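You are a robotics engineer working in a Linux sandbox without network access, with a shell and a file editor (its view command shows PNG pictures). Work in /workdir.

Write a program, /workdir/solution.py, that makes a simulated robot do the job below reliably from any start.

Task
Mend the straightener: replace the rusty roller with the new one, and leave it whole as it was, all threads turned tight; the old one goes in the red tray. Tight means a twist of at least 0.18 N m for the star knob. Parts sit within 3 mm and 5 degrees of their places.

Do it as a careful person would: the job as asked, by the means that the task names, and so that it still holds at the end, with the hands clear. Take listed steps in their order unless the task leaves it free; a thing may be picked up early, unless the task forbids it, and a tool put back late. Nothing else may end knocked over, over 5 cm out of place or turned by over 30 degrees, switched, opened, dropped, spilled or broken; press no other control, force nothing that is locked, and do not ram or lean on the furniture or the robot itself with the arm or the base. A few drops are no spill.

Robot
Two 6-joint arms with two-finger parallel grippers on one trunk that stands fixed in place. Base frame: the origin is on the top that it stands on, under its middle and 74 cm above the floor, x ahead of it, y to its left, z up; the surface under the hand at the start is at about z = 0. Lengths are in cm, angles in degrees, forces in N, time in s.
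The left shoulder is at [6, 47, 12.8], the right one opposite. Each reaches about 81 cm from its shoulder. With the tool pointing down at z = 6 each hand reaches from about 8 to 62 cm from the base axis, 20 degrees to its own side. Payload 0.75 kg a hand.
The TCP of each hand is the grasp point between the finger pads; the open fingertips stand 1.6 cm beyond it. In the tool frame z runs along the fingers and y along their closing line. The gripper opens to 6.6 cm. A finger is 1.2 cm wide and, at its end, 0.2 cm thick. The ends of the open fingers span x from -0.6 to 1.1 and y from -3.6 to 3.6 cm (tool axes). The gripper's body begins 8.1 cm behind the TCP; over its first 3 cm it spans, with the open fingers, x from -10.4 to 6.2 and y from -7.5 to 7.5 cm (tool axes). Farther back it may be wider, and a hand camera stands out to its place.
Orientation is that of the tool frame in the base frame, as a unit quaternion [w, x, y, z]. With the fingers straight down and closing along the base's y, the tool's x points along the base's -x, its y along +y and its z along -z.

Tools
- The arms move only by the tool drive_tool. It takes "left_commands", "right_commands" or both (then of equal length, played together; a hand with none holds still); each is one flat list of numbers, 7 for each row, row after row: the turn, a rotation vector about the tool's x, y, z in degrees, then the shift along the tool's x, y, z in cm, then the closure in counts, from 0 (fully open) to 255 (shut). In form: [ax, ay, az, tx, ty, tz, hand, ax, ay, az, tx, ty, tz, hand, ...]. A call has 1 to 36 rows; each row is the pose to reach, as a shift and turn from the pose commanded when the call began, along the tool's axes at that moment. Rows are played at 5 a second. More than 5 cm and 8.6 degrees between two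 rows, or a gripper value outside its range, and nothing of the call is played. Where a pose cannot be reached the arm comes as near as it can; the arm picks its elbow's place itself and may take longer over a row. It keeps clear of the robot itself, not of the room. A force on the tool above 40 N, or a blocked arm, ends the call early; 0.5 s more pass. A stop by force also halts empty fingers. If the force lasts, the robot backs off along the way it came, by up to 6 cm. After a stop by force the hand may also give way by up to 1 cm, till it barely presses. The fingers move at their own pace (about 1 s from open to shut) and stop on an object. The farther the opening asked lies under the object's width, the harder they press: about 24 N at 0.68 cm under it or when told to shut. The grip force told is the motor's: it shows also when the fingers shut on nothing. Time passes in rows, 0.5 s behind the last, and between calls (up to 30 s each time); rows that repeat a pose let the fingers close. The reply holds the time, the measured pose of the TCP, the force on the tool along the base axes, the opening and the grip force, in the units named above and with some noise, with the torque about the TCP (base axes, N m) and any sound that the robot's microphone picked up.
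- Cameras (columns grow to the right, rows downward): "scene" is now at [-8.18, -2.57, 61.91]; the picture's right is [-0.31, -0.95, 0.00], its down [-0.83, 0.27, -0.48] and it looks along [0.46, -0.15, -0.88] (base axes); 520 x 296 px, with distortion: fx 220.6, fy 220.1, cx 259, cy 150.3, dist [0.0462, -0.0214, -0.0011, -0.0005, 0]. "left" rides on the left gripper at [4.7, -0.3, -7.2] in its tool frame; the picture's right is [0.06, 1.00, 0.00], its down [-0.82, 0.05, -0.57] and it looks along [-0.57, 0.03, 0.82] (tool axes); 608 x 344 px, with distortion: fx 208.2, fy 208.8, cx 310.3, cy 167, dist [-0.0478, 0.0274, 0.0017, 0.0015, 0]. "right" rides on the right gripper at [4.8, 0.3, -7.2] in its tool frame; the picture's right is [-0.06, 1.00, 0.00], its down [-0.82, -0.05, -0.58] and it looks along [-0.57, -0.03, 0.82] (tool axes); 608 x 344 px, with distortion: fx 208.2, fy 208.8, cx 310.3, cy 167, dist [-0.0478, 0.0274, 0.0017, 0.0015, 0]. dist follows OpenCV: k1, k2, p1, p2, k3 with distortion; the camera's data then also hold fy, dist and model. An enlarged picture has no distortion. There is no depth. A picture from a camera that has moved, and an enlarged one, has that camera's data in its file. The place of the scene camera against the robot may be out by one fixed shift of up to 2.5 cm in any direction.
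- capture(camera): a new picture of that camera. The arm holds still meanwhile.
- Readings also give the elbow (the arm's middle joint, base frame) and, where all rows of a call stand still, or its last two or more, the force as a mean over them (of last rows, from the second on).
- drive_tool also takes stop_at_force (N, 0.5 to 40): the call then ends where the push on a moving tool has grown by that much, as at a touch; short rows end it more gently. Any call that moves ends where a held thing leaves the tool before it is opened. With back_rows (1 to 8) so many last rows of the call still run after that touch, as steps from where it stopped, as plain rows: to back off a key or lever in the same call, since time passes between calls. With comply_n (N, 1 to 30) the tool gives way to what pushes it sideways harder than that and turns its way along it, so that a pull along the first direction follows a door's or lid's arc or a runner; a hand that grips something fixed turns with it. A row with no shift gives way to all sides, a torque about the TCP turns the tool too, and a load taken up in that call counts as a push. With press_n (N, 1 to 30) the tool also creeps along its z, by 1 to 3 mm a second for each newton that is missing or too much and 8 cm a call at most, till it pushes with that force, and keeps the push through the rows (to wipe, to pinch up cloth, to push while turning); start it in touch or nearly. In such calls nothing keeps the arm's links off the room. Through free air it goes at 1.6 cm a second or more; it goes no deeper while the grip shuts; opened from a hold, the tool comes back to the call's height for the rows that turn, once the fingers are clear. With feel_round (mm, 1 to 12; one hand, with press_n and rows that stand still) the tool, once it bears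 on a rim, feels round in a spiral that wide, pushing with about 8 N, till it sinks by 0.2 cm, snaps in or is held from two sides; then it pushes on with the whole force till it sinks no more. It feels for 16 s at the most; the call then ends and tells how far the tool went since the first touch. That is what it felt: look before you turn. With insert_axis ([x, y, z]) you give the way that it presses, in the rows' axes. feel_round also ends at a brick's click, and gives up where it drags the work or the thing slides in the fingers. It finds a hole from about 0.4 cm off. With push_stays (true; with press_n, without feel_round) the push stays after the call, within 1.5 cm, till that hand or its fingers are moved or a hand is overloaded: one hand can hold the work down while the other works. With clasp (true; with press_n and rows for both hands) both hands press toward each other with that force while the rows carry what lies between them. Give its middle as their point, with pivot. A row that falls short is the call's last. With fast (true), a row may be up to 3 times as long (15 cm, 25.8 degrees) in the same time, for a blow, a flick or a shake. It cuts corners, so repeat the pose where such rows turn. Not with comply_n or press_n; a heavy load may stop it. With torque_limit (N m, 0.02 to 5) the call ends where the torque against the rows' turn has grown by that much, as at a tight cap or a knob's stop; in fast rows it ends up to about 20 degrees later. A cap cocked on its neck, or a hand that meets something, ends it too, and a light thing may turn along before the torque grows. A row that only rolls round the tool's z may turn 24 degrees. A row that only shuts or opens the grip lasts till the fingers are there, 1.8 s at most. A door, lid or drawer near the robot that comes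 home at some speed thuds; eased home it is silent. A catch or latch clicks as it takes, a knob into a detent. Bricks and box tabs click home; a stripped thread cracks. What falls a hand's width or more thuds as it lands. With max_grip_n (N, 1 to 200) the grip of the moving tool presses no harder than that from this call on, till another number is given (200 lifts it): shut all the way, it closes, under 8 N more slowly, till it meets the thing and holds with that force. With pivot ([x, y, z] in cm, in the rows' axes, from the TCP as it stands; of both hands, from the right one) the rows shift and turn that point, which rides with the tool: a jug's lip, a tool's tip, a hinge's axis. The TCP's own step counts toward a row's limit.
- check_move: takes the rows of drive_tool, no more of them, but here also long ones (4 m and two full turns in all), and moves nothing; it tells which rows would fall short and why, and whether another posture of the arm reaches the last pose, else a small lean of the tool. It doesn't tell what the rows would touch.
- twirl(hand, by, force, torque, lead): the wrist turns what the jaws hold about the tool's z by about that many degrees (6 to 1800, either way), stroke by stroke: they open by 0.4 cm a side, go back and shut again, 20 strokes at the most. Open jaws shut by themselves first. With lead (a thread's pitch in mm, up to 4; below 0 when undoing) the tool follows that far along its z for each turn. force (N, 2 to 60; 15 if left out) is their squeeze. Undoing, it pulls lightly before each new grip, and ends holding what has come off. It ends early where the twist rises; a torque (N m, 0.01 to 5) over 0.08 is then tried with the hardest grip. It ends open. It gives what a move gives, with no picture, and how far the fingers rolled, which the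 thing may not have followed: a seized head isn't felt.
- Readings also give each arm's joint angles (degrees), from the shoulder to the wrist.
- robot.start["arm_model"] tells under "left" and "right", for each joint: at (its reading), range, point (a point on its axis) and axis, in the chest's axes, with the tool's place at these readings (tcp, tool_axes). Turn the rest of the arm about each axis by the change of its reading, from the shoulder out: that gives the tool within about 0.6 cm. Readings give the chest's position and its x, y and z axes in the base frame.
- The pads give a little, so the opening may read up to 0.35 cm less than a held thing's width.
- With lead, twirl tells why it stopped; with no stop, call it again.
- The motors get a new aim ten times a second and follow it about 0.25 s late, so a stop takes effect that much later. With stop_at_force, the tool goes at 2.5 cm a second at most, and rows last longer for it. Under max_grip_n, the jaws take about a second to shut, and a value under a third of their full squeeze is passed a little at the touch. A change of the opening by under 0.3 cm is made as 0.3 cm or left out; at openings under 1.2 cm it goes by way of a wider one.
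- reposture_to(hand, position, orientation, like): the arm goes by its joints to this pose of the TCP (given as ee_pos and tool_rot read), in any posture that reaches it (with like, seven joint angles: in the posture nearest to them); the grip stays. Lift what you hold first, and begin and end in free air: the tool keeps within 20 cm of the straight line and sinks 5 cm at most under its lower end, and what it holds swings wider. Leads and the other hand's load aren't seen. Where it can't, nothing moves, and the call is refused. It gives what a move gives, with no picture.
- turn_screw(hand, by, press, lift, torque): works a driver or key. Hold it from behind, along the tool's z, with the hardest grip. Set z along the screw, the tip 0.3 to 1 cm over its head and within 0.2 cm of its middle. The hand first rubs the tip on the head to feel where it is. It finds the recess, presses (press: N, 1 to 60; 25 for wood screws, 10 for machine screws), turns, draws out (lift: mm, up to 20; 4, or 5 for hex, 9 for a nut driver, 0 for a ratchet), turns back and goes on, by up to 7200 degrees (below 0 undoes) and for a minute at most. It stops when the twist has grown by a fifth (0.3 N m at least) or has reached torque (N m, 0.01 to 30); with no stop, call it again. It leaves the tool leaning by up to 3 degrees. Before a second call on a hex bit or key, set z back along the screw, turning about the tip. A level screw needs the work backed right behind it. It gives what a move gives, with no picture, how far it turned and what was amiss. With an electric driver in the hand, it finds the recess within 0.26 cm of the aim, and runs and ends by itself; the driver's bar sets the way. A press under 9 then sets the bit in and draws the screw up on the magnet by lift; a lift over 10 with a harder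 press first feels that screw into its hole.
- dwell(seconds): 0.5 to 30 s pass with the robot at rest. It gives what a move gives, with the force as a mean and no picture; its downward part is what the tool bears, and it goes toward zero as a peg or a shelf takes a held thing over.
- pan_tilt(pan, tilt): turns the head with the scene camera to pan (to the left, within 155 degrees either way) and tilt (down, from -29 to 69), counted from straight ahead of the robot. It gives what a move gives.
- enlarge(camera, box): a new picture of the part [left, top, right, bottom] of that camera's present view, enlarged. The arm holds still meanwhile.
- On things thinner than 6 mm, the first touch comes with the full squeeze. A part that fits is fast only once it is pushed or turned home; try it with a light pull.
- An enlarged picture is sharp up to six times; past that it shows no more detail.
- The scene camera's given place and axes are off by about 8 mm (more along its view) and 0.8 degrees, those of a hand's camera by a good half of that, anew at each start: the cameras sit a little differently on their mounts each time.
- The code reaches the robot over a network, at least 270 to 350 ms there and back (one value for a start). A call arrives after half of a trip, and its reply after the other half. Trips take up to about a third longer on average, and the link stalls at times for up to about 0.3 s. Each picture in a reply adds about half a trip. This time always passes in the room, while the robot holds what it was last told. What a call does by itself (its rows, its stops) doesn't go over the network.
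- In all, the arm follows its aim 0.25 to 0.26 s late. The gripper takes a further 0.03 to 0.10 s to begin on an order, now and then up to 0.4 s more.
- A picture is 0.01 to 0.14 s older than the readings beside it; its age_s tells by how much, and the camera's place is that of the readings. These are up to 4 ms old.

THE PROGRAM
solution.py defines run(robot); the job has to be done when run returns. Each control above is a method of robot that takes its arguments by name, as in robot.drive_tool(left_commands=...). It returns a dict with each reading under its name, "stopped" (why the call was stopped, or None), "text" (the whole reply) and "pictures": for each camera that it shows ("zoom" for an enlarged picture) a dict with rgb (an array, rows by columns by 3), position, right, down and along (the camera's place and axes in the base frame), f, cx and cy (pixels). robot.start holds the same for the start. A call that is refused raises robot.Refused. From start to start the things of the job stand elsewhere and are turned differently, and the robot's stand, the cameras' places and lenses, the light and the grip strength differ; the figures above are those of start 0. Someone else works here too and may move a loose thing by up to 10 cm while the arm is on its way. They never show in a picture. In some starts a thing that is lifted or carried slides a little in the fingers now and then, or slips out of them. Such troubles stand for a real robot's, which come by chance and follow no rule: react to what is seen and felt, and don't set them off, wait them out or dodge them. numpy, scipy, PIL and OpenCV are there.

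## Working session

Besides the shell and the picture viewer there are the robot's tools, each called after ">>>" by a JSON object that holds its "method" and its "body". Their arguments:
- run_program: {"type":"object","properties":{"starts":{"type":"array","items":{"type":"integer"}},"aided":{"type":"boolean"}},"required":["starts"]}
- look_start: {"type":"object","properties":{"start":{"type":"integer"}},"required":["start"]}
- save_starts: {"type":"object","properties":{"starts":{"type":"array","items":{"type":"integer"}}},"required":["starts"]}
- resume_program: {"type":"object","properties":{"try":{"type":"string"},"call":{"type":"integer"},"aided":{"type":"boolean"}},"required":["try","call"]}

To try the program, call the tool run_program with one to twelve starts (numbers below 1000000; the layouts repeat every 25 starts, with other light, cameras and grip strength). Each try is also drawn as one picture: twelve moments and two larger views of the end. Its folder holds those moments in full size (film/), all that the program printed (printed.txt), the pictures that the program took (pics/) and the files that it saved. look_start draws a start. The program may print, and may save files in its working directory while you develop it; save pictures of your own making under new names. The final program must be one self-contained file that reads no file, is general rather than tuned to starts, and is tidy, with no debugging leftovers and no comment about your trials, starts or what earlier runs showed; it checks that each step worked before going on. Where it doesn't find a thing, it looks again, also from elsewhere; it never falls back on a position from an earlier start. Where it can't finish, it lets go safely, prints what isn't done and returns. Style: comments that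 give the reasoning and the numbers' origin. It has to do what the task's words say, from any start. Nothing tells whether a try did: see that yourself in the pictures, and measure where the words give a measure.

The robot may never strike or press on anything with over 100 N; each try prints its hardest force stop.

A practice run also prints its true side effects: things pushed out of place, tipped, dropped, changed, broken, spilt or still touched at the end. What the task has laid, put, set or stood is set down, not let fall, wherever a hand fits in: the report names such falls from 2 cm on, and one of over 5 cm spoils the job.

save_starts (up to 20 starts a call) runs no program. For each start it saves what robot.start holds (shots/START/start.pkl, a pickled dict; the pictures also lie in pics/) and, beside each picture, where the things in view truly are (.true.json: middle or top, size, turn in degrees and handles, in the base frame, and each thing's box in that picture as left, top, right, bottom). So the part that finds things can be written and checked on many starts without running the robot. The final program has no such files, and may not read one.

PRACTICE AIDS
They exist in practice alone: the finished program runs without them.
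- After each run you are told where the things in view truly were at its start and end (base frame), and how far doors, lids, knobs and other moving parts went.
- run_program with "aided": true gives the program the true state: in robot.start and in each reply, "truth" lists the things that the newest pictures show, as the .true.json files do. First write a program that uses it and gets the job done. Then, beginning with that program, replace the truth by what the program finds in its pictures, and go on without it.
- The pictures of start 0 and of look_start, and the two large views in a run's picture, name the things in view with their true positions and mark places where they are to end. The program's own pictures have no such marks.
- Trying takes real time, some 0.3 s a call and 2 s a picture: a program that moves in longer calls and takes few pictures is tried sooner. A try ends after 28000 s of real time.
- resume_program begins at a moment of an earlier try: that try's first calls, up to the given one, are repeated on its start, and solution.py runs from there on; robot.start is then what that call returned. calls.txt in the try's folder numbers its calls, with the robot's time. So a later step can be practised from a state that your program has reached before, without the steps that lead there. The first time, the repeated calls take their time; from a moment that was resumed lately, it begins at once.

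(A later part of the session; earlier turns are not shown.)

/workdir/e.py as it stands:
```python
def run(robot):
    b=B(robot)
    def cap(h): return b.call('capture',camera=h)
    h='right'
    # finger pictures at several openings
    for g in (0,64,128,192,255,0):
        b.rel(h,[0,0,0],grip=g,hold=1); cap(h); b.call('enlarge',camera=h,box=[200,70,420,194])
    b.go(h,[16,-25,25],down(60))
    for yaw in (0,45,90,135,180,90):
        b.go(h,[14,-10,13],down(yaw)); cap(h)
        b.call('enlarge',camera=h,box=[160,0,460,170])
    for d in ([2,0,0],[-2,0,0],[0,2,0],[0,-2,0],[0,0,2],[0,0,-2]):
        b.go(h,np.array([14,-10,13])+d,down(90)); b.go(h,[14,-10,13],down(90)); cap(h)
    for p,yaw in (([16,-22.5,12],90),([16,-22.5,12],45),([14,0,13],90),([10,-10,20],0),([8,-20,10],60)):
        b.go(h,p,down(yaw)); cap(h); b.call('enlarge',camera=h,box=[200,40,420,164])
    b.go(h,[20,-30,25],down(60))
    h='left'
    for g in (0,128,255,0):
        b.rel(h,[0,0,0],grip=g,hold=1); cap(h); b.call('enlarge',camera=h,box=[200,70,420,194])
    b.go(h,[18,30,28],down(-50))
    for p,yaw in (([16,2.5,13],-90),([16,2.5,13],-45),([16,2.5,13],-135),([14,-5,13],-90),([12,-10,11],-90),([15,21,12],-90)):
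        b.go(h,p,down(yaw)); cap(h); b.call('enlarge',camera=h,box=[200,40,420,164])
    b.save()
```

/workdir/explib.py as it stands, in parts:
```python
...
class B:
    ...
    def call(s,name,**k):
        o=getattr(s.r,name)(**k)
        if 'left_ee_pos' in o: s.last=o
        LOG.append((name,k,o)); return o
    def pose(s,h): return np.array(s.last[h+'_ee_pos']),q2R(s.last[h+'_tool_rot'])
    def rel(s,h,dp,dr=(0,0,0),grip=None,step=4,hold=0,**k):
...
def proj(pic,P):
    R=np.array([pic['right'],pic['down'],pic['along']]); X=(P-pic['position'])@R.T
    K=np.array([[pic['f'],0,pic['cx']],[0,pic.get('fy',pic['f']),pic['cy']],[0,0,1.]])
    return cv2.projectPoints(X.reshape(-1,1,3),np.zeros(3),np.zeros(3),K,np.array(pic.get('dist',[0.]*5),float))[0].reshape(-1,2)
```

View /workdir/tmp/a.png

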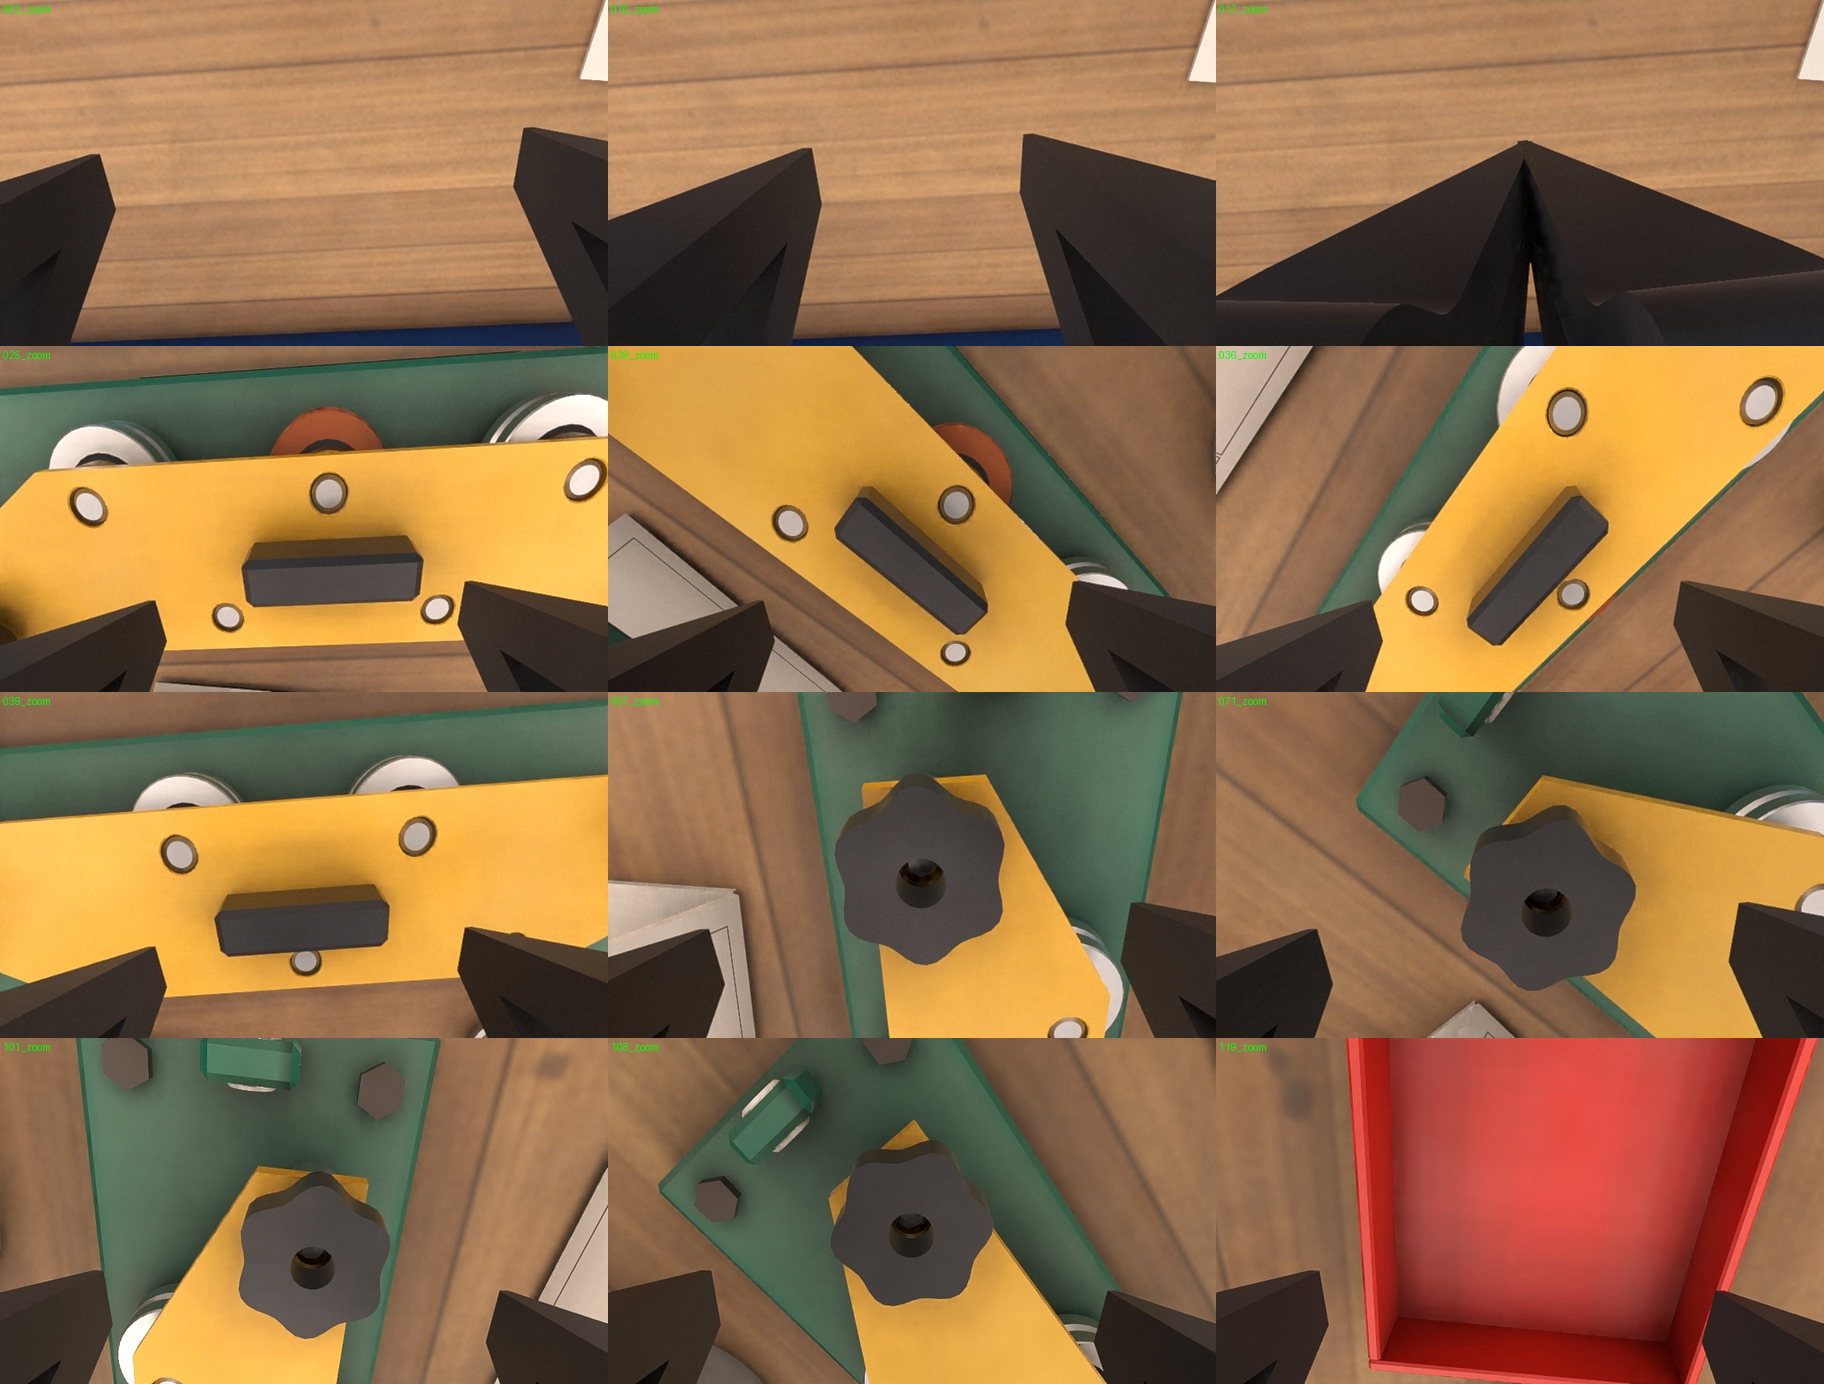

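```bash
cd /workdir; mkdir -p src; cat > src/v0.py <<'E'
import numpy as np, cv2, pickle, json
from scipy.spatial.transform import Rotation as Rot
from scipy.ndimage import map_coordinates
np.set_printoptions(precision=3,suppress=True,linewidth=170)
def Rv(v): return Rot.from_rotvec(v,degrees=True).as_matrix()
def rv(R): return Rot.from_matrix(R).as_rotvec(degrees=True)
def pose(R=np.eye(3),p=(0,0,0)):
    T=np.eye(4);T[:3,:3]=R;T[:3,3]=p;return T
def inv(T): return pose(T[:3,:3].T,-T[:3,:3].T@T[:3,3])
def app(T,P): return np.asarray(P,float)@T[:3,:3].T+T[:3,3]
def q2R(q): return Rot.from_quat([q[1],q[2],q[3],q[0]]).as_matrix()
class View:
    def __init__(s,pic):
        s.rgb=pic['rgb'];s.h,s.w=s.rgb.shape[:2]
        s.f=np.array([pic['f'],pic.get('fy',pic['f'])]);s.c=np.array([pic['cx'],pic['cy']])
        s.d=np.array(pic.get('dist',[0]*5),float)
        s.T=pose(Rot.from_matrix(np.array([pic['right'],pic['down'],pic['along']]).T).as_matrix(),pic['position'])
        im=cv2.GaussianBlur(s.rgb.astype(np.float32),(0,0),0.7);r,g,b=im[...,0],im[...,1],im[...,2];t=r+g+b+30
        s.ch={'lum':t/765*1.0,'green':(g-r)/t*4,'yellow':(g-b)/t*3,'red':(r-g)/t*3}
    def proj(s,X):
        z=np.maximum(X[...,2],.3);x=X[...,0]/z;y=X[...,1]/z;r2=np.minimum(x*x+y*y,4);k1,k2,p1,p2,k3=s.d
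        k=1+r2*(k1+r2*(k2+r2*k3))
        return np.stack([x*k+2*p1*x*y+p2*(r2+2*x*x),y*k+p1*(r2+2*y*y)+2*p2*x*y],-1)*s.f+s.c
    def ray(s,u):
        K=np.array([[s.f[0],0,s.c[0]],[0,s.f[1],s.c[1]],[0,0,1]])
        n=cv2.undistortPoints(np.asarray(u,float).reshape(-1,1,2),K,s.d).reshape(-1,2)
        return np.c_[n,np.ones(len(n))]
def rect(v,C,z,x0,x1,y0,y1,ppc=50,grid=1):
    # C: object->camera ; picture: right=-y, down=-x
    ys=np.arange(y1,y0,-1/ppc);xs=np.arange(x1,x0,-1/ppc)
    Y,X=np.meshgrid(ys,xs);u=v.proj(app(C,np.stack([X,Y,0*X+z],-1))).astype(np.float32)
    im=cv2.remap(v.rgb,u[...,0],u[...,1],cv2.INTER_CUBIC)
    if grid:
        o=im.copy()
        for x in np.arange(np.ceil(x0),x1,grid): r=int(round((x1-x)*ppc));cv2.line(o,(0,r),(im.shape[1],r),(0,255,255),1);cv2.putText(im,f'{x:g}',(0,r-2),0,.4,(255,0,255))
        for y in np.arange(np.ceil(y0),y1,grid): c=int(round((y1-y)*ppc));cv2.line(o,(c,0),(c,im.shape[0]),(0,255,255),1);cv2.putText(im,f'{y:g}',(c+2,10),0,.4,(255,0,255))
        im=cv2.addWeighted(im,.7,o,.3,0)
    return im
def save(f,im): cv2.imwrite(f,im[...,::-1])
def load(run):
    st,L=pickle.load(open(f'runs/{run}/log.pkl','rb'));out=[];last=st
    for n,k,o in L:
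        if 'left_ee_pos' in o: last=o
        if n=='capture': out.append(dict(cam=k['camera'],views=[View(o['pictures'][k['camera']])],rd=last,truth=o.get('truth')))
        if n=='enlarge' and out and out[-1]['cam']==k['camera']: out[-1]['views'].append(View(o['pictures']['zoom']))
    return st,L,out
def tool(rd,h): return pose(q2R(rd[h+'_tool_rot']),rd[h+'_ee_pos'])
E
cat > tmp/a.py <<'E'
import sys;sys.path.insert(0,'src')
from v0 import *
st,L,S=load('007_start0')
M=pose(p=[14,-10,0])
AX=np.array([[-1.9,0,6],[-1.9,7.2,6],[-1.9,-7.2,6],[1.9,3.6,6],[1.9,-3.6,6]])
for i,s in enumerate(S):
    v=s['views'][0]
    yel=(v.ch['yellow']>.6).astype(np.uint8)
    cs,h=cv2.findContours(yel,cv2.RETR_CCOMP,cv2.CHAIN_APPROX_NONE)
    pts=[]
    for c,hh in zip(cs,h[0] if h is not None else []):
        if hh[3]>=0 and 25<cv2.contourArea(c)<500:
            m=np.zeros(yel.shape,np.uint8);cv2.drawContours(m,[c],-1,1,-1)
            w=m*np.clip(v.rgb[...,2].astype(float)-110,0,50)
            if w.sum()>300:
                yy,xx=np.indices(w.shape);pts.append([(w*xx).sum()/w.sum(),(w*yy).sum()/w.sum()])
    print(i,s['cam'],s['rd'][s['cam']+'_ee_pos'],len(pts),end=' ')
    if len(pts)==5:
        pts=np.array(pts);C=inv(v.T)@M;u=v.proj(app(C,AX));u=u-u.mean(0)+pts.mean(0)
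        j=np.linalg.norm(u[:,None]-pts[None],axis=2).argmin(1)
        ok,r,t=cv2.solvePnP(AX,v.ray(pts[j])[:,:2].copy(),np.eye(3),None,np.radians(rv(C[:3,:3])),C[:3,3].copy(),True)
        C=pose(Rv(np.degrees(r.ravel())),t.ravel());Tc=M@inv(C);D=Tc@inv(v.T);tcp=np.array(s['rd'][s['cam']+'_ee_pos'])
        print('res',np.abs(v.proj(app(C,AX))-pts[j]).max().round(2),'rot',rv(D[:3,:3]),'tcp',app(D,tcp)-tcp,end='')
        if i==6: save('tmp/a.png',np.vstack([rect(v,C,6.1,-6,6,-18,18,45),rect(v,C,2,-7,7,-18,18,45)]))
    print()
E
python3 tmp/a.py
```

```text
0 right [34.76, -38.02, 29.11] 0 
1 right [34.7, -38.02, 29.11] 0 
2 right [34.72, -38.03, 29.11] 0 
3 right [34.74, -38.04, 29.1] 0 
4 right [34.76, -38.05, 29.09] 0 
5 right [34.75, -37.98, 29.08] 0 
6 right [13.73, -10.51, 12.51] 0 
7 right [13.78, -9.81, 12.99] 0 
8 right [14.0, -9.86, 12.99] 0 
9 right [14.06, -9.75, 12.95] 0 
10 right [14.05, -10.0, 12.82] 0 
11 right [14.13, -10.1, 12.9] 0 
12 right [14.15, -9.93, 13.14] 0 
13 right [13.83, -10.08, 12.76] 0 
14 right [13.92, -9.48, 12.81] 0 
15 right [14.14, -10.59, 13.18] 0 
16 right [14.25, -9.61, 13.64] 0 
17 right [13.81, -10.42, 11.66] 1 
18 right [15.78, -21.94, 12.46] 0 
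19 right [15.94, -22.68, 12.16] 0 
20 right [14.34, -0.68, 12.54] 0 
21 right [10.29, -9.25, 19.76] 0 
22 right [7.96, -20.01, 10.38] 0 
23 left [39.69, 47.0, 28.43] 0 
24 left [39.68, 46.93, 28.44] 0 
25 left [39.69, 46.97, 28.44] 0 
26 left [39.68, 46.94, 28.44] 0 
27 left [15.9, 2.98, 12.76] 0 
28 left [15.82, 2.37, 12.86] 0 
29 left [15.94, 2.37, 12.92] 0 
30 left [14.27, -4.9, 13.08] 0 
31 left [12.16, -10.24, 10.99] 0 
32 left [14.33, 20.71, 11.86] 0 
```

View /workdir/tmp/a.png

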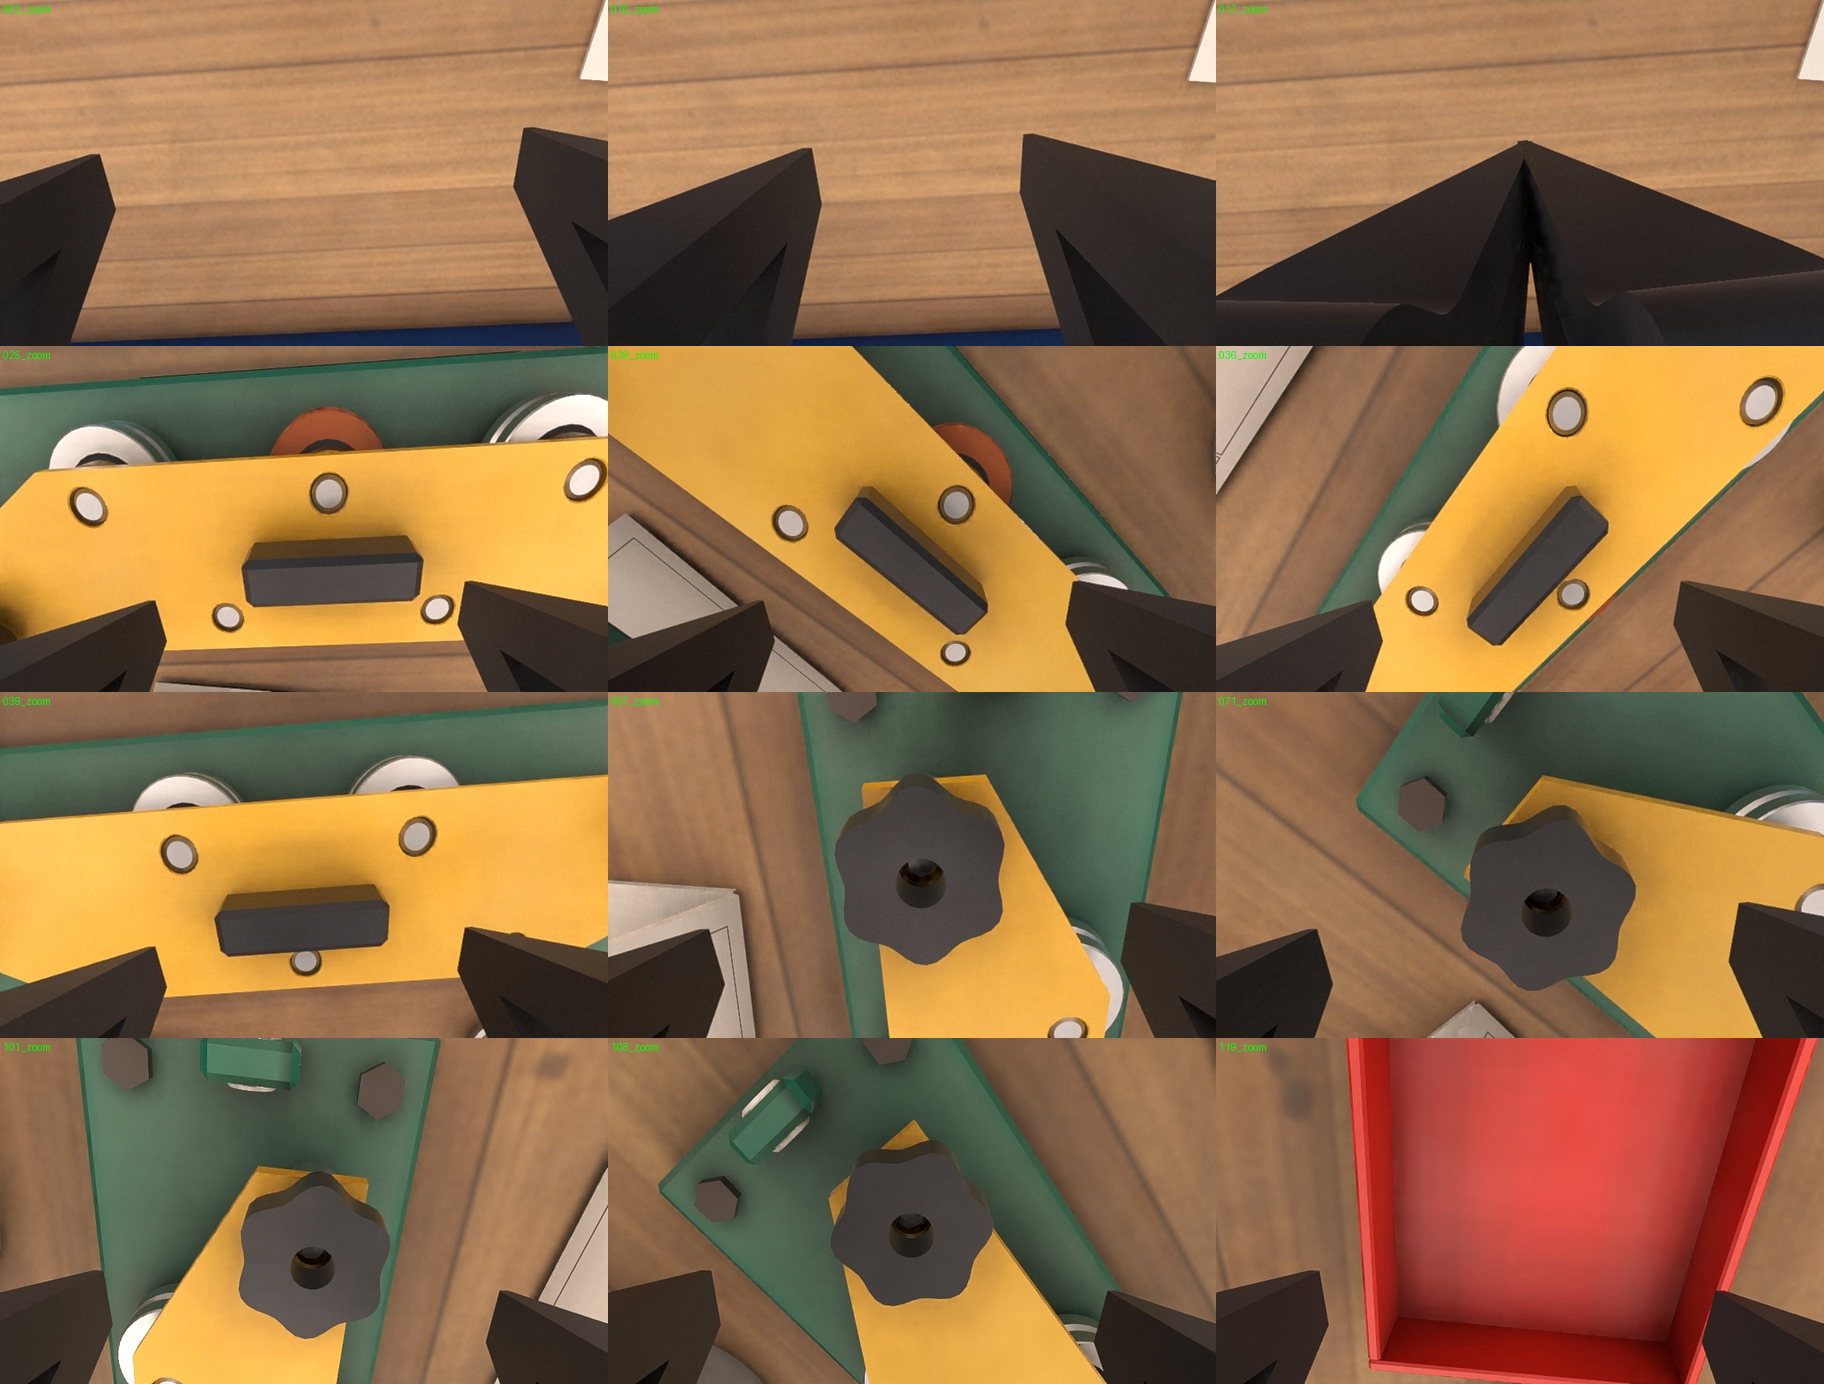

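```bash
cd /workdir; python3 - <<'E'
import cv2,numpy as np
im=cv2.imread('runs/007_start0/pics/025_zoom.png')[...,::-1]
for n,(x,y) in dict(yel=(150,220),green=(200,70),rust=(330,75),steel=(100,95),handle=(330,240),wood=(300,320),finger=(50,320),axle=(328,147),cham=(328,131)).items(): print(n,im[y-1:y+2,x-1:x+2].reshape(-1,3).mean(0).round())
E
sed -i "s/>.6).astype/>.45).astype/" tmp/a.py; rm tmp/a.png; python3 tmp/a.py | grep res
```

```text
yel [250. 180.  78.]
green [72. 88. 74.]
rust [163.  83.  50.]
steel [238. 218. 204.]
handle [78. 72. 70.]
wood [147. 107.  76.]
finger [44. 36. 32.]
axle [197. 180. 170.]
cham [119.  90.  62.]
8 right [14.0, -9.86, 12.99] 5 res 39.39 rot [ 39.41  -66.883  17.704] tcp [-0.548 -0.434 -6.538]
12 right [14.15, -9.93, 13.14] 5 res 37.2 rot [ 39.647 -67.428  17.487] tcp [-0.777 -0.442 -6.599]
16 right [14.25, -9.61, 13.64] 5 res 24.8 rot [ 32.53  -71.841  17.571] tcp [-4.309 -3.42  -7.053]
17 right [13.81, -10.42, 11.66] 5 res 30.79 rot [ 25.518 -77.396  28.878] tcp [-3.224 -2.933 -6.493]
```

```bash
cd /workdir; cat > tmp/a.py <<'E'
import sys;sys.path.insert(0,'src')
from v0 import *
st,L,S=load('007_start0')
M=pose(p=[14,-10,0])
AX=np.array([[-1.9,-7.2,6],[-1.9,0,6],[-1.9,7.2,6],[1.9,-3.6,6],[1.9,3.6,6]])
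s=S[6];v=s['views'][1]
pts=[]
for x,y in [(88,161),(328,147),(585,133),(228,270),(437,263)]:
    yy,xx=np.indices(v.rgb.shape[:2]);w=np.clip(v.rgb[...,2].astype(float)-110,0,40)*(np.hypot(xx-x,yy-y)<20)
    pts.append([(w*xx).sum()/w.sum(),(w*yy).sum()/w.sum()])
pts=np.array(pts);C=inv(v.T)@M
ok,r,t=cv2.solvePnP(AX,v.ray(pts)[:,:2].copy(),np.eye(3),None,np.radians(rv(C[:3,:3])),C[:3,3].copy(),True)
C=pose(Rv(np.degrees(r.ravel())),t.ravel());Tc=M@inv(C);D=Tc@inv(v.T);tcp=np.array(s['rd'][s['cam']+'_ee_pos'])
print('res',(v.proj(app(C,AX))-pts).round(2),'rot',rv(D[:3,:3]),'tcp',app(D,tcp)-tcp)
v=s['views'][0]
save('tmp/a.png',np.vstack([rect(v,C,6.1,-4,4,-18,18,45),rect(v,C,2,-7,3,-18,18,45)]))
E
python3 tmp/a.py
```

```text
res [[-0.01 -0.26]
 [ 0.04  0.57]
 [-0.03 -0.26]
 [-0.08 -0.06]
 [ 0.07 -0.02]] rot [-0.754 -0.174 -0.593] tcp [ 0.777 -0.218 -0.421]
```

View /workdir/tmp/a.png

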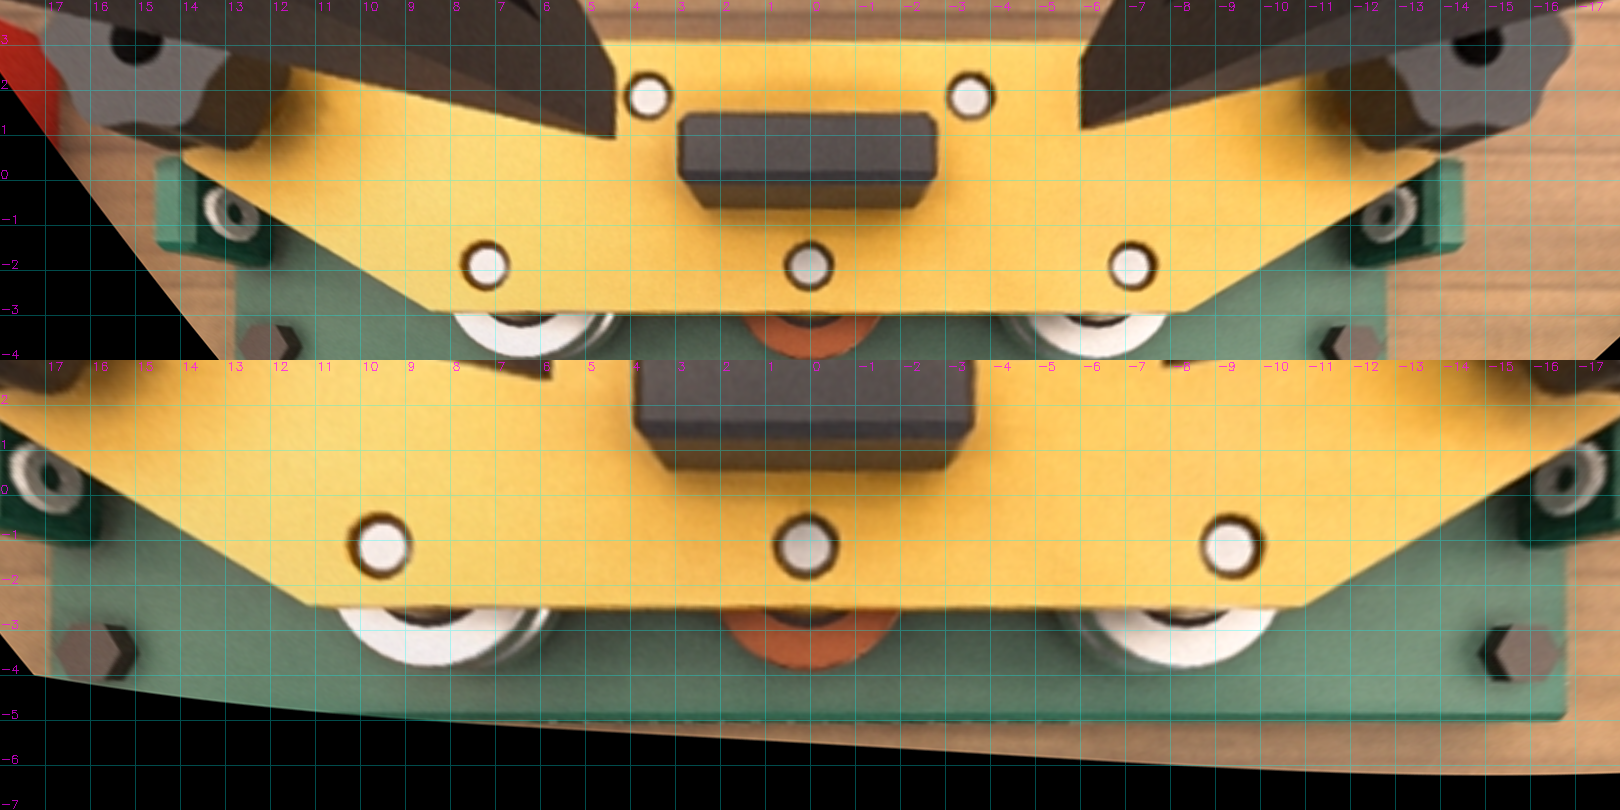

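```bash
cd /workdir; cat > src/v1.py <<'E'
from v0 import *
def circle(c,r,n=None):
    n=n or max(12,int(r*28));a=(np.arange(n)+.5)*2*np.pi/n;N=np.c_[np.cos(a),np.sin(a)]
    return np.array(c)+r*N,N
def polyline(V,step=.3,gap=.2,n=None):
    V=np.array(V,float);P=[];N=[]
    for i,(a,b) in enumerate(zip(V,np.roll(V,-1,0))):
        l=np.linalg.norm(b-a);t=(b-a)/l;k=np.linspace(gap,l-gap,n[i] if n else max(2,int(l/step)))
        P.append(a+k[:,None]*t);N.append(np.tile([t[1],-t[0]],(len(k),1)))
    return np.vstack(P),np.vstack(N)
def box(x0,x1,y0,y1): return [(x0,y0),(x1,y0),(x1,y1),(x0,y1)]
def ngon(c,r,n=12,a0=0): a=np.radians(a0)+np.arange(n)*2*np.pi/n;return np.array(c)+r*np.c_[np.cos(a),np.sin(a)]
def prism(V,z0,z1,m=.08):
    V=np.array(V,float);t=np.roll(V,-1,0)-V;n=np.c_[t[:,1],-t[:,0]]/np.linalg.norm(t,axis=1)[:,None]
    return np.vstack([np.c_[n,0*n[:,0],(n*V).sum(1)+m],[0,0,1,z1],[0,0,-1,-z0]])
def hidden(P,eye,solid):
    d=(eye-P)@solid[:,:3].T;s=solid[:,3]-P@solid[:,:3].T
    with np.errstate(all='ignore'): t=s/d
    return np.minimum(np.where(d>0,t,1).min(1),1)-np.maximum(np.where(d<0,t,0).max(1),0)>.004
def edge_points(model,eye):
    E,solids=model;out=[]
    for name,owner,(xy,n),prof,ch,sign in E:
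        prof=np.array(prof,float).reshape(-1,2);cn=((eye[:2]-xy)*n).sum(1)[:,None]
        k=(cn+(prof[:,0]-cn)*eye[2]/np.maximum(eye[2]-prof[:,1],.1)).argmax(1)
        P=np.c_[xy+n*prof[k,:1],prof[k,1]];ok=np.ones(len(P),bool)
        for o,sd in solids:
            if o!=owner: ok&=~hidden(P,eye,sd)
        out.append((name,P,np.c_[n,0*n[:,0]],ch,sign,ok,k))
    return out
def search(v,u,n,ch,sign,reach):
    s=np.arange(-reach-1,reach+1.01,.5);q=u[:,None]+s[None,:,None]*n[:,None]
    val=cv2.remap(v.ch[ch],q[...,0].astype(np.float32),q[...,1].astype(np.float32),cv2.INTER_CUBIC,borderMode=cv2.BORDER_REPLICATE)
    g=(val[:,:-2]-val[:,2:])*sign;s=s[1:-1]
    w=g*np.exp(-.5*(s/reach)**2);w[:,0]=w[:,-1]=-1;i=w.argmax(1);r=np.arange(len(i))
    a,b,c=g[r,i-1],g[r,i],g[r,np.minimum(i+1,len(s)-1)];den=a-2*b+c
    off=s[i]+.5*np.clip(.5*(a-c)/np.minimum(den,-1e-6),-1,1)
    return off,np.where((b>=a)&(b>=c),b,0)
def measure(views,model,C,reach,mask=None,thr=.035):
    eye=inv(C)[:3,3];res=[]
    for name,P,N,ch,sign,ok,k in edge_points(model,eye):
        X=app(C,P);Tn=np.cross([0,0,1],N)@C[:3,:3].T;Nn=N@C[:3,:3].T
        if mask is not None: ok=ok&~mask(X)
        for vi,v in enumerate(views):
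            u=v.proj(X);i=np.flatnonzero(ok&(X[:,2]>1)&(u>3).all(1)&(u[:,0]<v.w-4)&(u[:,1]<v.h-4))
            if not len(i): continue
            t=v.proj(X[i]+.01*Tn[i])-u[i];n=np.c_[t[:,1],-t[:,0]];n/=np.linalg.norm(n,axis=1)[:,None]
            n*=np.sign(((v.proj(X[i]+.01*Nn[i])-u[i])*n).sum(1))[:,None]
            off,g=search(v,u[i],n,ch,sign,max(2.5,reach*v.f[0]/208))
            res.append(dict(name=name,v=v,vi=vi,i=i,P=P[i],k=k[i],n=n,q=u[i]+off[:,None]*n,ok=g>thr,off=off))
    return res
def move(C,x,piv): return C@pose(p=np.array(piv)+x[3:])@pose(Rv(x[:3]))@pose(p=-np.array(piv))
def fit(views,model,C0,piv,reaches=(25,15,8,5,3,2,2),sig=(5,5,5,2,2,2),mask=None):
    x=np.zeros(6);sig=np.array(sig,float)
    for reach in reaches:
        ms=measure(views,model,move(C0,x,piv),reach,mask)
        def r(x):
            C=move(C0,x,piv);return np.concatenate([((m['v'].proj(app(C,m['P']))-m['q'])*m['n']).sum(1) for m in ms])
        ok=np.concatenate([m['ok'] for m in ms]);z=np.concatenate([np.full(len(m['P']),m['v'].f[0]/208) for m in ms])
        sc=np.maximum(.4,(reach-1.5)/4*z)
        for it in range(5):
            r0=r(x);J=np.stack([(r(x+d)-r0)/1e-3 for d in np.eye(6)*1e-3],1)
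            w=ok/(1+(r0/sc)**2)**2/sc**2*.2
            H=J.T@(J*w[:,None])+np.diag(sig**-2);x=x-np.linalg.solve(H,J.T@(w*r0)+x/sig**2)
    r0=r(x);good=ok&(np.abs(r0)<1)
    return move(C0,x,piv),dict(n=good.sum(),frac=good.mean(),rms=np.sqrt(np.mean(r0[good]**2)),sd=np.sqrt(np.diag(np.linalg.inv(H))),ms=ms)
def draw(v,ms,C,sc=2):
    im=cv2.resize(v.rgb,None,fx=sc,fy=sc,interpolation=cv2.INTER_CUBIC)
    for m in ms:
        if m['v'] is not v: continue
        u=v.proj(app(C,m['P']));e=np.abs(((u-m['q'])*m['n']).sum(1))
        for a,o,ee in zip(u,m['ok'],e): cv2.circle(im,tuple(np.round((a+.5)*sc-.5).astype(int).tolist()),1,(0,255,0) if o and ee<1 else (255,0,0),-1)
    return im
G=dict(ax=1.9,ax0=1.9,bx=1.9,az=6.05,ar=.4,hr=.57,pf=-2.9,pb=3.1,pfy=8.4,pe=13.9,pex=.5,bw=5.,bl=17.,bh=2.,bc=.15,px=0.,py=0.,boltx=3.5,bolty=15.5,pt=6.1,rr=2.,rc=.1,ring=1.25)
def machine(g,plate=True,knobs=(1,1)):
    AX=[(-g['ax'],-7.2),(-g['ax0'],0),(-g['ax'],7.2),(g['bx'],-3.6),(g['bx'],3.6)]
    B=box(-g['bw'],g['bw'],-g['bl'],g['bl'])
    E=[('base','base',polyline(B,n=[30,100,30,100]),[(0,0),(0,g['bh']-g['bc']),(-g['bc'],g['bh'])],'green',1)];S=[]
    for sy in (-1,1):
        S.append(('guide',prism(box(-1.3,1.3,sy*15.8-.6,sy*15.8+.6),2,4.8)))
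        S.append(('post',prism(ngon((1.9,sy*12.5),.9),2,5.5)))
        if knobs[sy>0]: S.append(('knob',prism(ngon((1.9,sy*12.5),1.85),6.1,8.3)))
        for sx in (-1,1): S.append(('bolt',prism(ngon((sx*g['boltx'],sy*g['bolty']),.8),2,2.55)))
    for i,a in enumerate(AX):
        S.append((f'roller{i}',prism(ngon(a,2.04,16),2.4,4.4)));S.append((f'collar{i}',prism(ngon(a,.95),4.4,5.4)))
        E.append(('axle','plate',circle(a,g['ar'],20),[(0,g['az'])],'lum',1))
        E.append(('ring',f'roller{i}',circle(a,g['ring'],36),[(0,4.4)],'lum',-1))
        if plate: E.append(('hole','plate',circle(np.add(a,(g['px'],g['py'])),g['hr'],24),[(0,g['pt'])],'lum',-1))
    if plate:
        V=np.array([(g['pf'],-g['pfy']),(g['pex'],-g['pe']),(g['pb'],-g['pe']),(g['pb'],g['pe']),(g['pex'],g['pe']),(g['pf'],g['pfy'])])+(0,g['py'])
        E.append(('plate','plate',polyline(V,n=[22,10,90,10,22,56]),[(0,g['pt']-.6),(0,g['pt'])],'yellow',1))
        S+=[('plate',prism(V,5.5,6.1)),('handle',prism(box(-.7,.7,-2.5,2.5),6.1,8.1))]
    return E,S
def finger_mask(v,w):
    lum=cv2.GaussianBlur(v.rgb.max(2),(0,0),1);m=(lum<70).astype(np.uint8);m[:110]=0
    m=cv2.morphologyEx(m,cv2.MORPH_OPEN,np.ones((5,5)));n,l=cv2.connectedComponents(m)
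    keep=set(l[-5:].ravel())|set(l[150:,0])|set(l[150:,-1]);m=np.isin(l,list(keep-{0})).astype(np.uint8);m=cv2.dilate(m,np.ones((11,11)))
    def f(X):
        u=np.round(v.proj(X)).astype(int);return m[np.clip(u[:,1],0,v.h-1),np.clip(u[:,0],0,v.w-1)]>0
    return f
E
cat > tmp/a.py <<'E'
import sys;sys.path.insert(0,'src')
from v1 import *
from scipy.optimize import least_squares
st,L,S=load('007_start0')
M=pose(p=[14,-10,0])
S=S[6:23]+S[27:32];g=dict(G)
for s in S:
    v=s['views'][0];s['mask']=finger_mask(v,6.6);s['tcp']=np.array(s['rd'][s['cam']+'_ee_pos']);s['piv']=s['tcp']-M[:3,3]
    s['C'],s['f']=fit(s['views'],machine(g),inv(v.T)@M,s['piv'],mask=s['mask'])
keys=[k for k in g if k not in('rr','rc','boltx','bolty','pt')]
for rnd in range(3):
    for s in S: s['C'],s['f']=fit(s['views'],machine(g),s['C'],s['piv'],reaches=(4,3,2),mask=s['mask'])
    def res(g,s,C,E):
        out=[];j=0
        for m in s['f']['ms']:
            e=E[m['e']];xy,n=e[2];prof=np.array(e[3],float);P=np.c_[xy[m['i']]+n[m['i']]*prof[m['k'],:1],prof[m['k'],1]]
            out.append(((m['v'].proj(app(C,P))-m['q'])*m['n']).sum(1)*m['ok'])
        return np.concatenate(out)
    E0=machine(g)[0]
    for s in S:
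        for m in s['f']['ms']:
            m['e']=min((j for j,e in enumerate(E0) if e[0]==m['name']),key=lambda j:np.abs(E0[j][2][0][m['i']]-m['P'][:,:2]).sum())
    for it in range(4):
        E0=machine(g)[0];Es=[machine({**g,k:g[k]+1e-3})[0] for k in keys];n=len(keys);H=np.zeros((n+6*len(S),)*2);b=np.zeros(len(H))
        for j,s in enumerate(S):
            r0=res(g,s,s['C'],E0);J=np.stack([(res(g,s,s['C'],E)-r0)/1e-3 for E in Es]+[(res(g,s,move(s['C'],d,s['piv']),E0)-r0)/1e-3 for d in np.eye(6)*1e-3],1)
            w=1/(1+(r0/.7)**2)**2;ix=np.r_[:n,n+6*j:n+6*j+6];H[np.ix_(ix,ix)]+=J.T@(J*w[:,None]);b[ix]+=J.T@(w*r0)
        H[:n,:n]+=np.eye(n)*5;H[2,2]+=1e6*0;H[0,0]+=1e7;dx=-np.linalg.solve(H,b)
        for i,k in enumerate(keys): g[k]+=dx[i]
        for j,s in enumerate(S): s['C']=move(s['C'],dx[n+6*j:n+6*j+6],s['piv'])
    print({k:round(float(g[k]),3) for k in keys})
for s in S:
    v=s['views'][0];D=M@inv(s['C'])@inv(v.T);f=s['f']
    print(s['cam'][0],s['tcp'],s['rd'][s['cam']+'_joint angles'][6],'rot',rv(D[:3,:3]).round(2),'tcp',(app(D,s['tcp'])-s['tcp']).round(2),f['n'],round(f['frac'],2),round(f['rms'],2),f['sd'].round(2))
save('tmp/a.png',np.vstack([draw(S[i]['views'][0],S[i]['f']['ms'],S[i]['C']) for i in (1,19)]))
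pickle.dump([(s['cam'],s['rd'],s['views'][0].T,s['C']) for s in S],open('tmp/poses7.pkl','wb'))
E
time python3 tmp/a.py
```

```text
{'ax': 1.9, 'ax0': 1.901, 'bx': 1.899, 'az': 6.062, 'ar': 0.384, 'hr': 0.565, 'pf': -2.927, 'pb': 3.119, 'pfy': 8.361, 'pe': 13.912, 'pex': 0.452, 'bw': 4.996, 'bl': 16.995, 'bh': 1.96, 'bc': 0.107, 'px': 0.001, 'py': -0.003, 'ring': 1.24}
{'ax': 1.9, 'ax0': 1.902, 'bx': 1.897, 'az': 6.057, 'ar': 0.383, 'hr': 0.563, 'pf': -2.942, 'pb': 3.134, 'pfy': 8.331, 'pe': 13.914, 'pex': 0.366, 'bw': 4.994, 'bl': 16.995, 'bh': 1.978, 'bc': 0.13, 'px': -0.0, 'py': -0.002, 'ring': 1.24}
{'ax': 1.9, 'ax0': 1.907, 'bx': 1.894, 'az': 6.047, 'ar': 0.383, 'hr': 0.562, 'pf': -2.959, 'pb': 3.152, 'pfy': 8.372, 'pe': 13.93, 'pex': 0.375, 'bw': 5.002, 'bl': 17.009, 'bh': 1.943, 'bc': 0.129, 'px': 0.0, 'py': -0.002, 'ring': 1.242}
r [ 13.73 -10.51  12.51] 77.2 rot [-0.84 -0.68 -0.65] tcp [ 0.71 -0.19 -0.37] 648 0.76 0.36 [0.05 0.07 0.02 0.01 0.01 0.01]
r [13.78 -9.81 12.99] 33.6 rot [-0.69 -0.45 -0.56] tcp [ 0.66  0.18 -0.42] 432 0.82 0.42 [0.15 0.1  0.05 0.02 0.02 0.01]
r [14.   -9.86 12.99] -12.4 rot [-0.96 -0.43 -0.41] tcp [ 0.33  0.47 -0.41] 460 0.64 0.47 [0.13 0.08 0.05 0.01 0.02 0.01]
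r [14.06 -9.75 12.95] -56.7 rot [-0.63 -0.5  -0.65] tcp [-0.1   0.35 -0.39] 546 0.72 0.45 [0.11 0.06 0.04 0.01 0.02 0.01]
r [ 14.05 -10.    12.82] -102.4 rot [-0.87 -0.5  -0.58] tcp [-0.31  0.03 -0.4 ] 476 0.71 0.33 [0.07 0.07 0.02 0.01 0.01 0.01]
r [ 14.13 -10.1   12.9 ] -13.0 rot [-0.61 -0.38 -0.57] tcp [ 0.33  0.4  -0.4 ] 573 0.79 0.34 [0.11 0.06 0.04 0.01 0.01 0.01]
r [14.15 -9.93 13.14] -13.1 rot [-0.56 -0.32 -0.55] tcp [ 0.31  0.41 -0.39] 309 0.71 0.27 [0.17 0.12 0.06 0.02 0.02 0.02]
r [ 13.83 -10.08  12.76] -11.7 rot [-0.57 -0.34 -0.52] tcp [ 0.32  0.4  -0.4 ] 327 0.75 0.31 [0.15 0.12 0.06 0.02 0.02 0.02]
r [13.92 -9.48 12.81] -11.8 rot [-0.57 -0.38 -0.52] tcp [ 0.32  0.4  -0.42] 312 0.72 0.27 [0.15 0.12 0.06 0.02 0.02 0.02]
r [ 14.14 -10.59  13.18] -13.0 rot [-0.54 -0.35 -0.56] tcp [ 0.32  0.42 -0.41] 318 0.72 0.28 [0.16 0.12 0.06 0.02 0.02 0.03]
r [14.25 -9.61 13.64] -12.3 rot [-0.53 -0.37 -0.55] tcp [ 0.31  0.4  -0.37] 313 0.73 0.27 [0.17 0.13 0.06 0.02 0.02 0.02]
r [ 13.81 -10.42  11.66] -12.3 rot [-0.52 -0.33 -0.54] tcp [ 0.32  0.39 -0.42] 317 0.71 0.25 [0.15 0.11 0.06 0.02 0.02 0.02]
r [ 15.78 -21.94  12.46] -21.5 rot [-0.7  -0.31 -0.49] tcp [ 0.34  0.41 -0.31] 515 0.73 0.38 [0.08 0.08 0.04 0.01 0.02 0.01]
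r [ 15.94 -22.68  12.16] 21.9 rot [-0.74 -0.34 -0.54] tcp [ 0.67  0.18 -0.32] 265 0.81 0.42 [0.09 0.1  0.06 0.02 0.01 0.02]
r [14.34 -0.68 12.54] -8.9 rot [-0.74 -0.4  -0.7 ] tcp [ 0.35  0.4  -0.45] 247 0.73 0.34 [0.18 0.07 0.07 0.01 0.02 0.01]
r [10.29 -9.25 19.76] 82.4 rot [-0.59  1.01 -0.66] tcp [ 1.09 -0.22 -0.32] 725 0.75 0.43 [0.1  0.11 0.04 0.03 0.03 0.01]
r [  7.96 -20.01  10.38] 26.7 rot [-1.23  2.87 -0.7 ] tcp [0.74 0.22 0.18] 339 0.62 0.39 [0.13 0.15 0.05 0.03 0.02 0.03]
l [15.9   2.98 12.76] -12.1 rot [-0.7   0.68  2.2 ] tcp [-0.21 -0.17  0.26] 525 0.74 0.35 [0.08 0.11 0.04 0.02 0.02 0.01]
l [15.82  2.37 12.86] 31.3 rot [-0.54  0.91  2.21] tcp [-0.23 -0.14  0.26] 364 0.85 0.39 [0.13 0.07 0.05 0.01 0.02 0.01]
l [15.94  2.37 12.92] -56.5 rot [-0.76  0.51  2.14] tcp [-0.25 -0.25  0.25] 343 0.74 0.37 [0.12 0.1  0.07 0.02 0.03 0.02]
l [14.27 -4.9  13.08] -9.7 rot [-0.56  0.77  2.03] tcp [-0.23 -0.22  0.27] 643 0.8 0.36 [0.1  0.05 0.04 0.01 0.01 0.01]
l [ 12.16 -10.24  10.99] -6.1 rot [-0.54  0.77  1.86] tcp [-0.22 -0.21  0.34] 423 0.79 0.34 [0.1  0.07 0.04 0.01 0.01 0.01]
real	0m16.811s
user	0m16.546s
sys	0m0.338s
```

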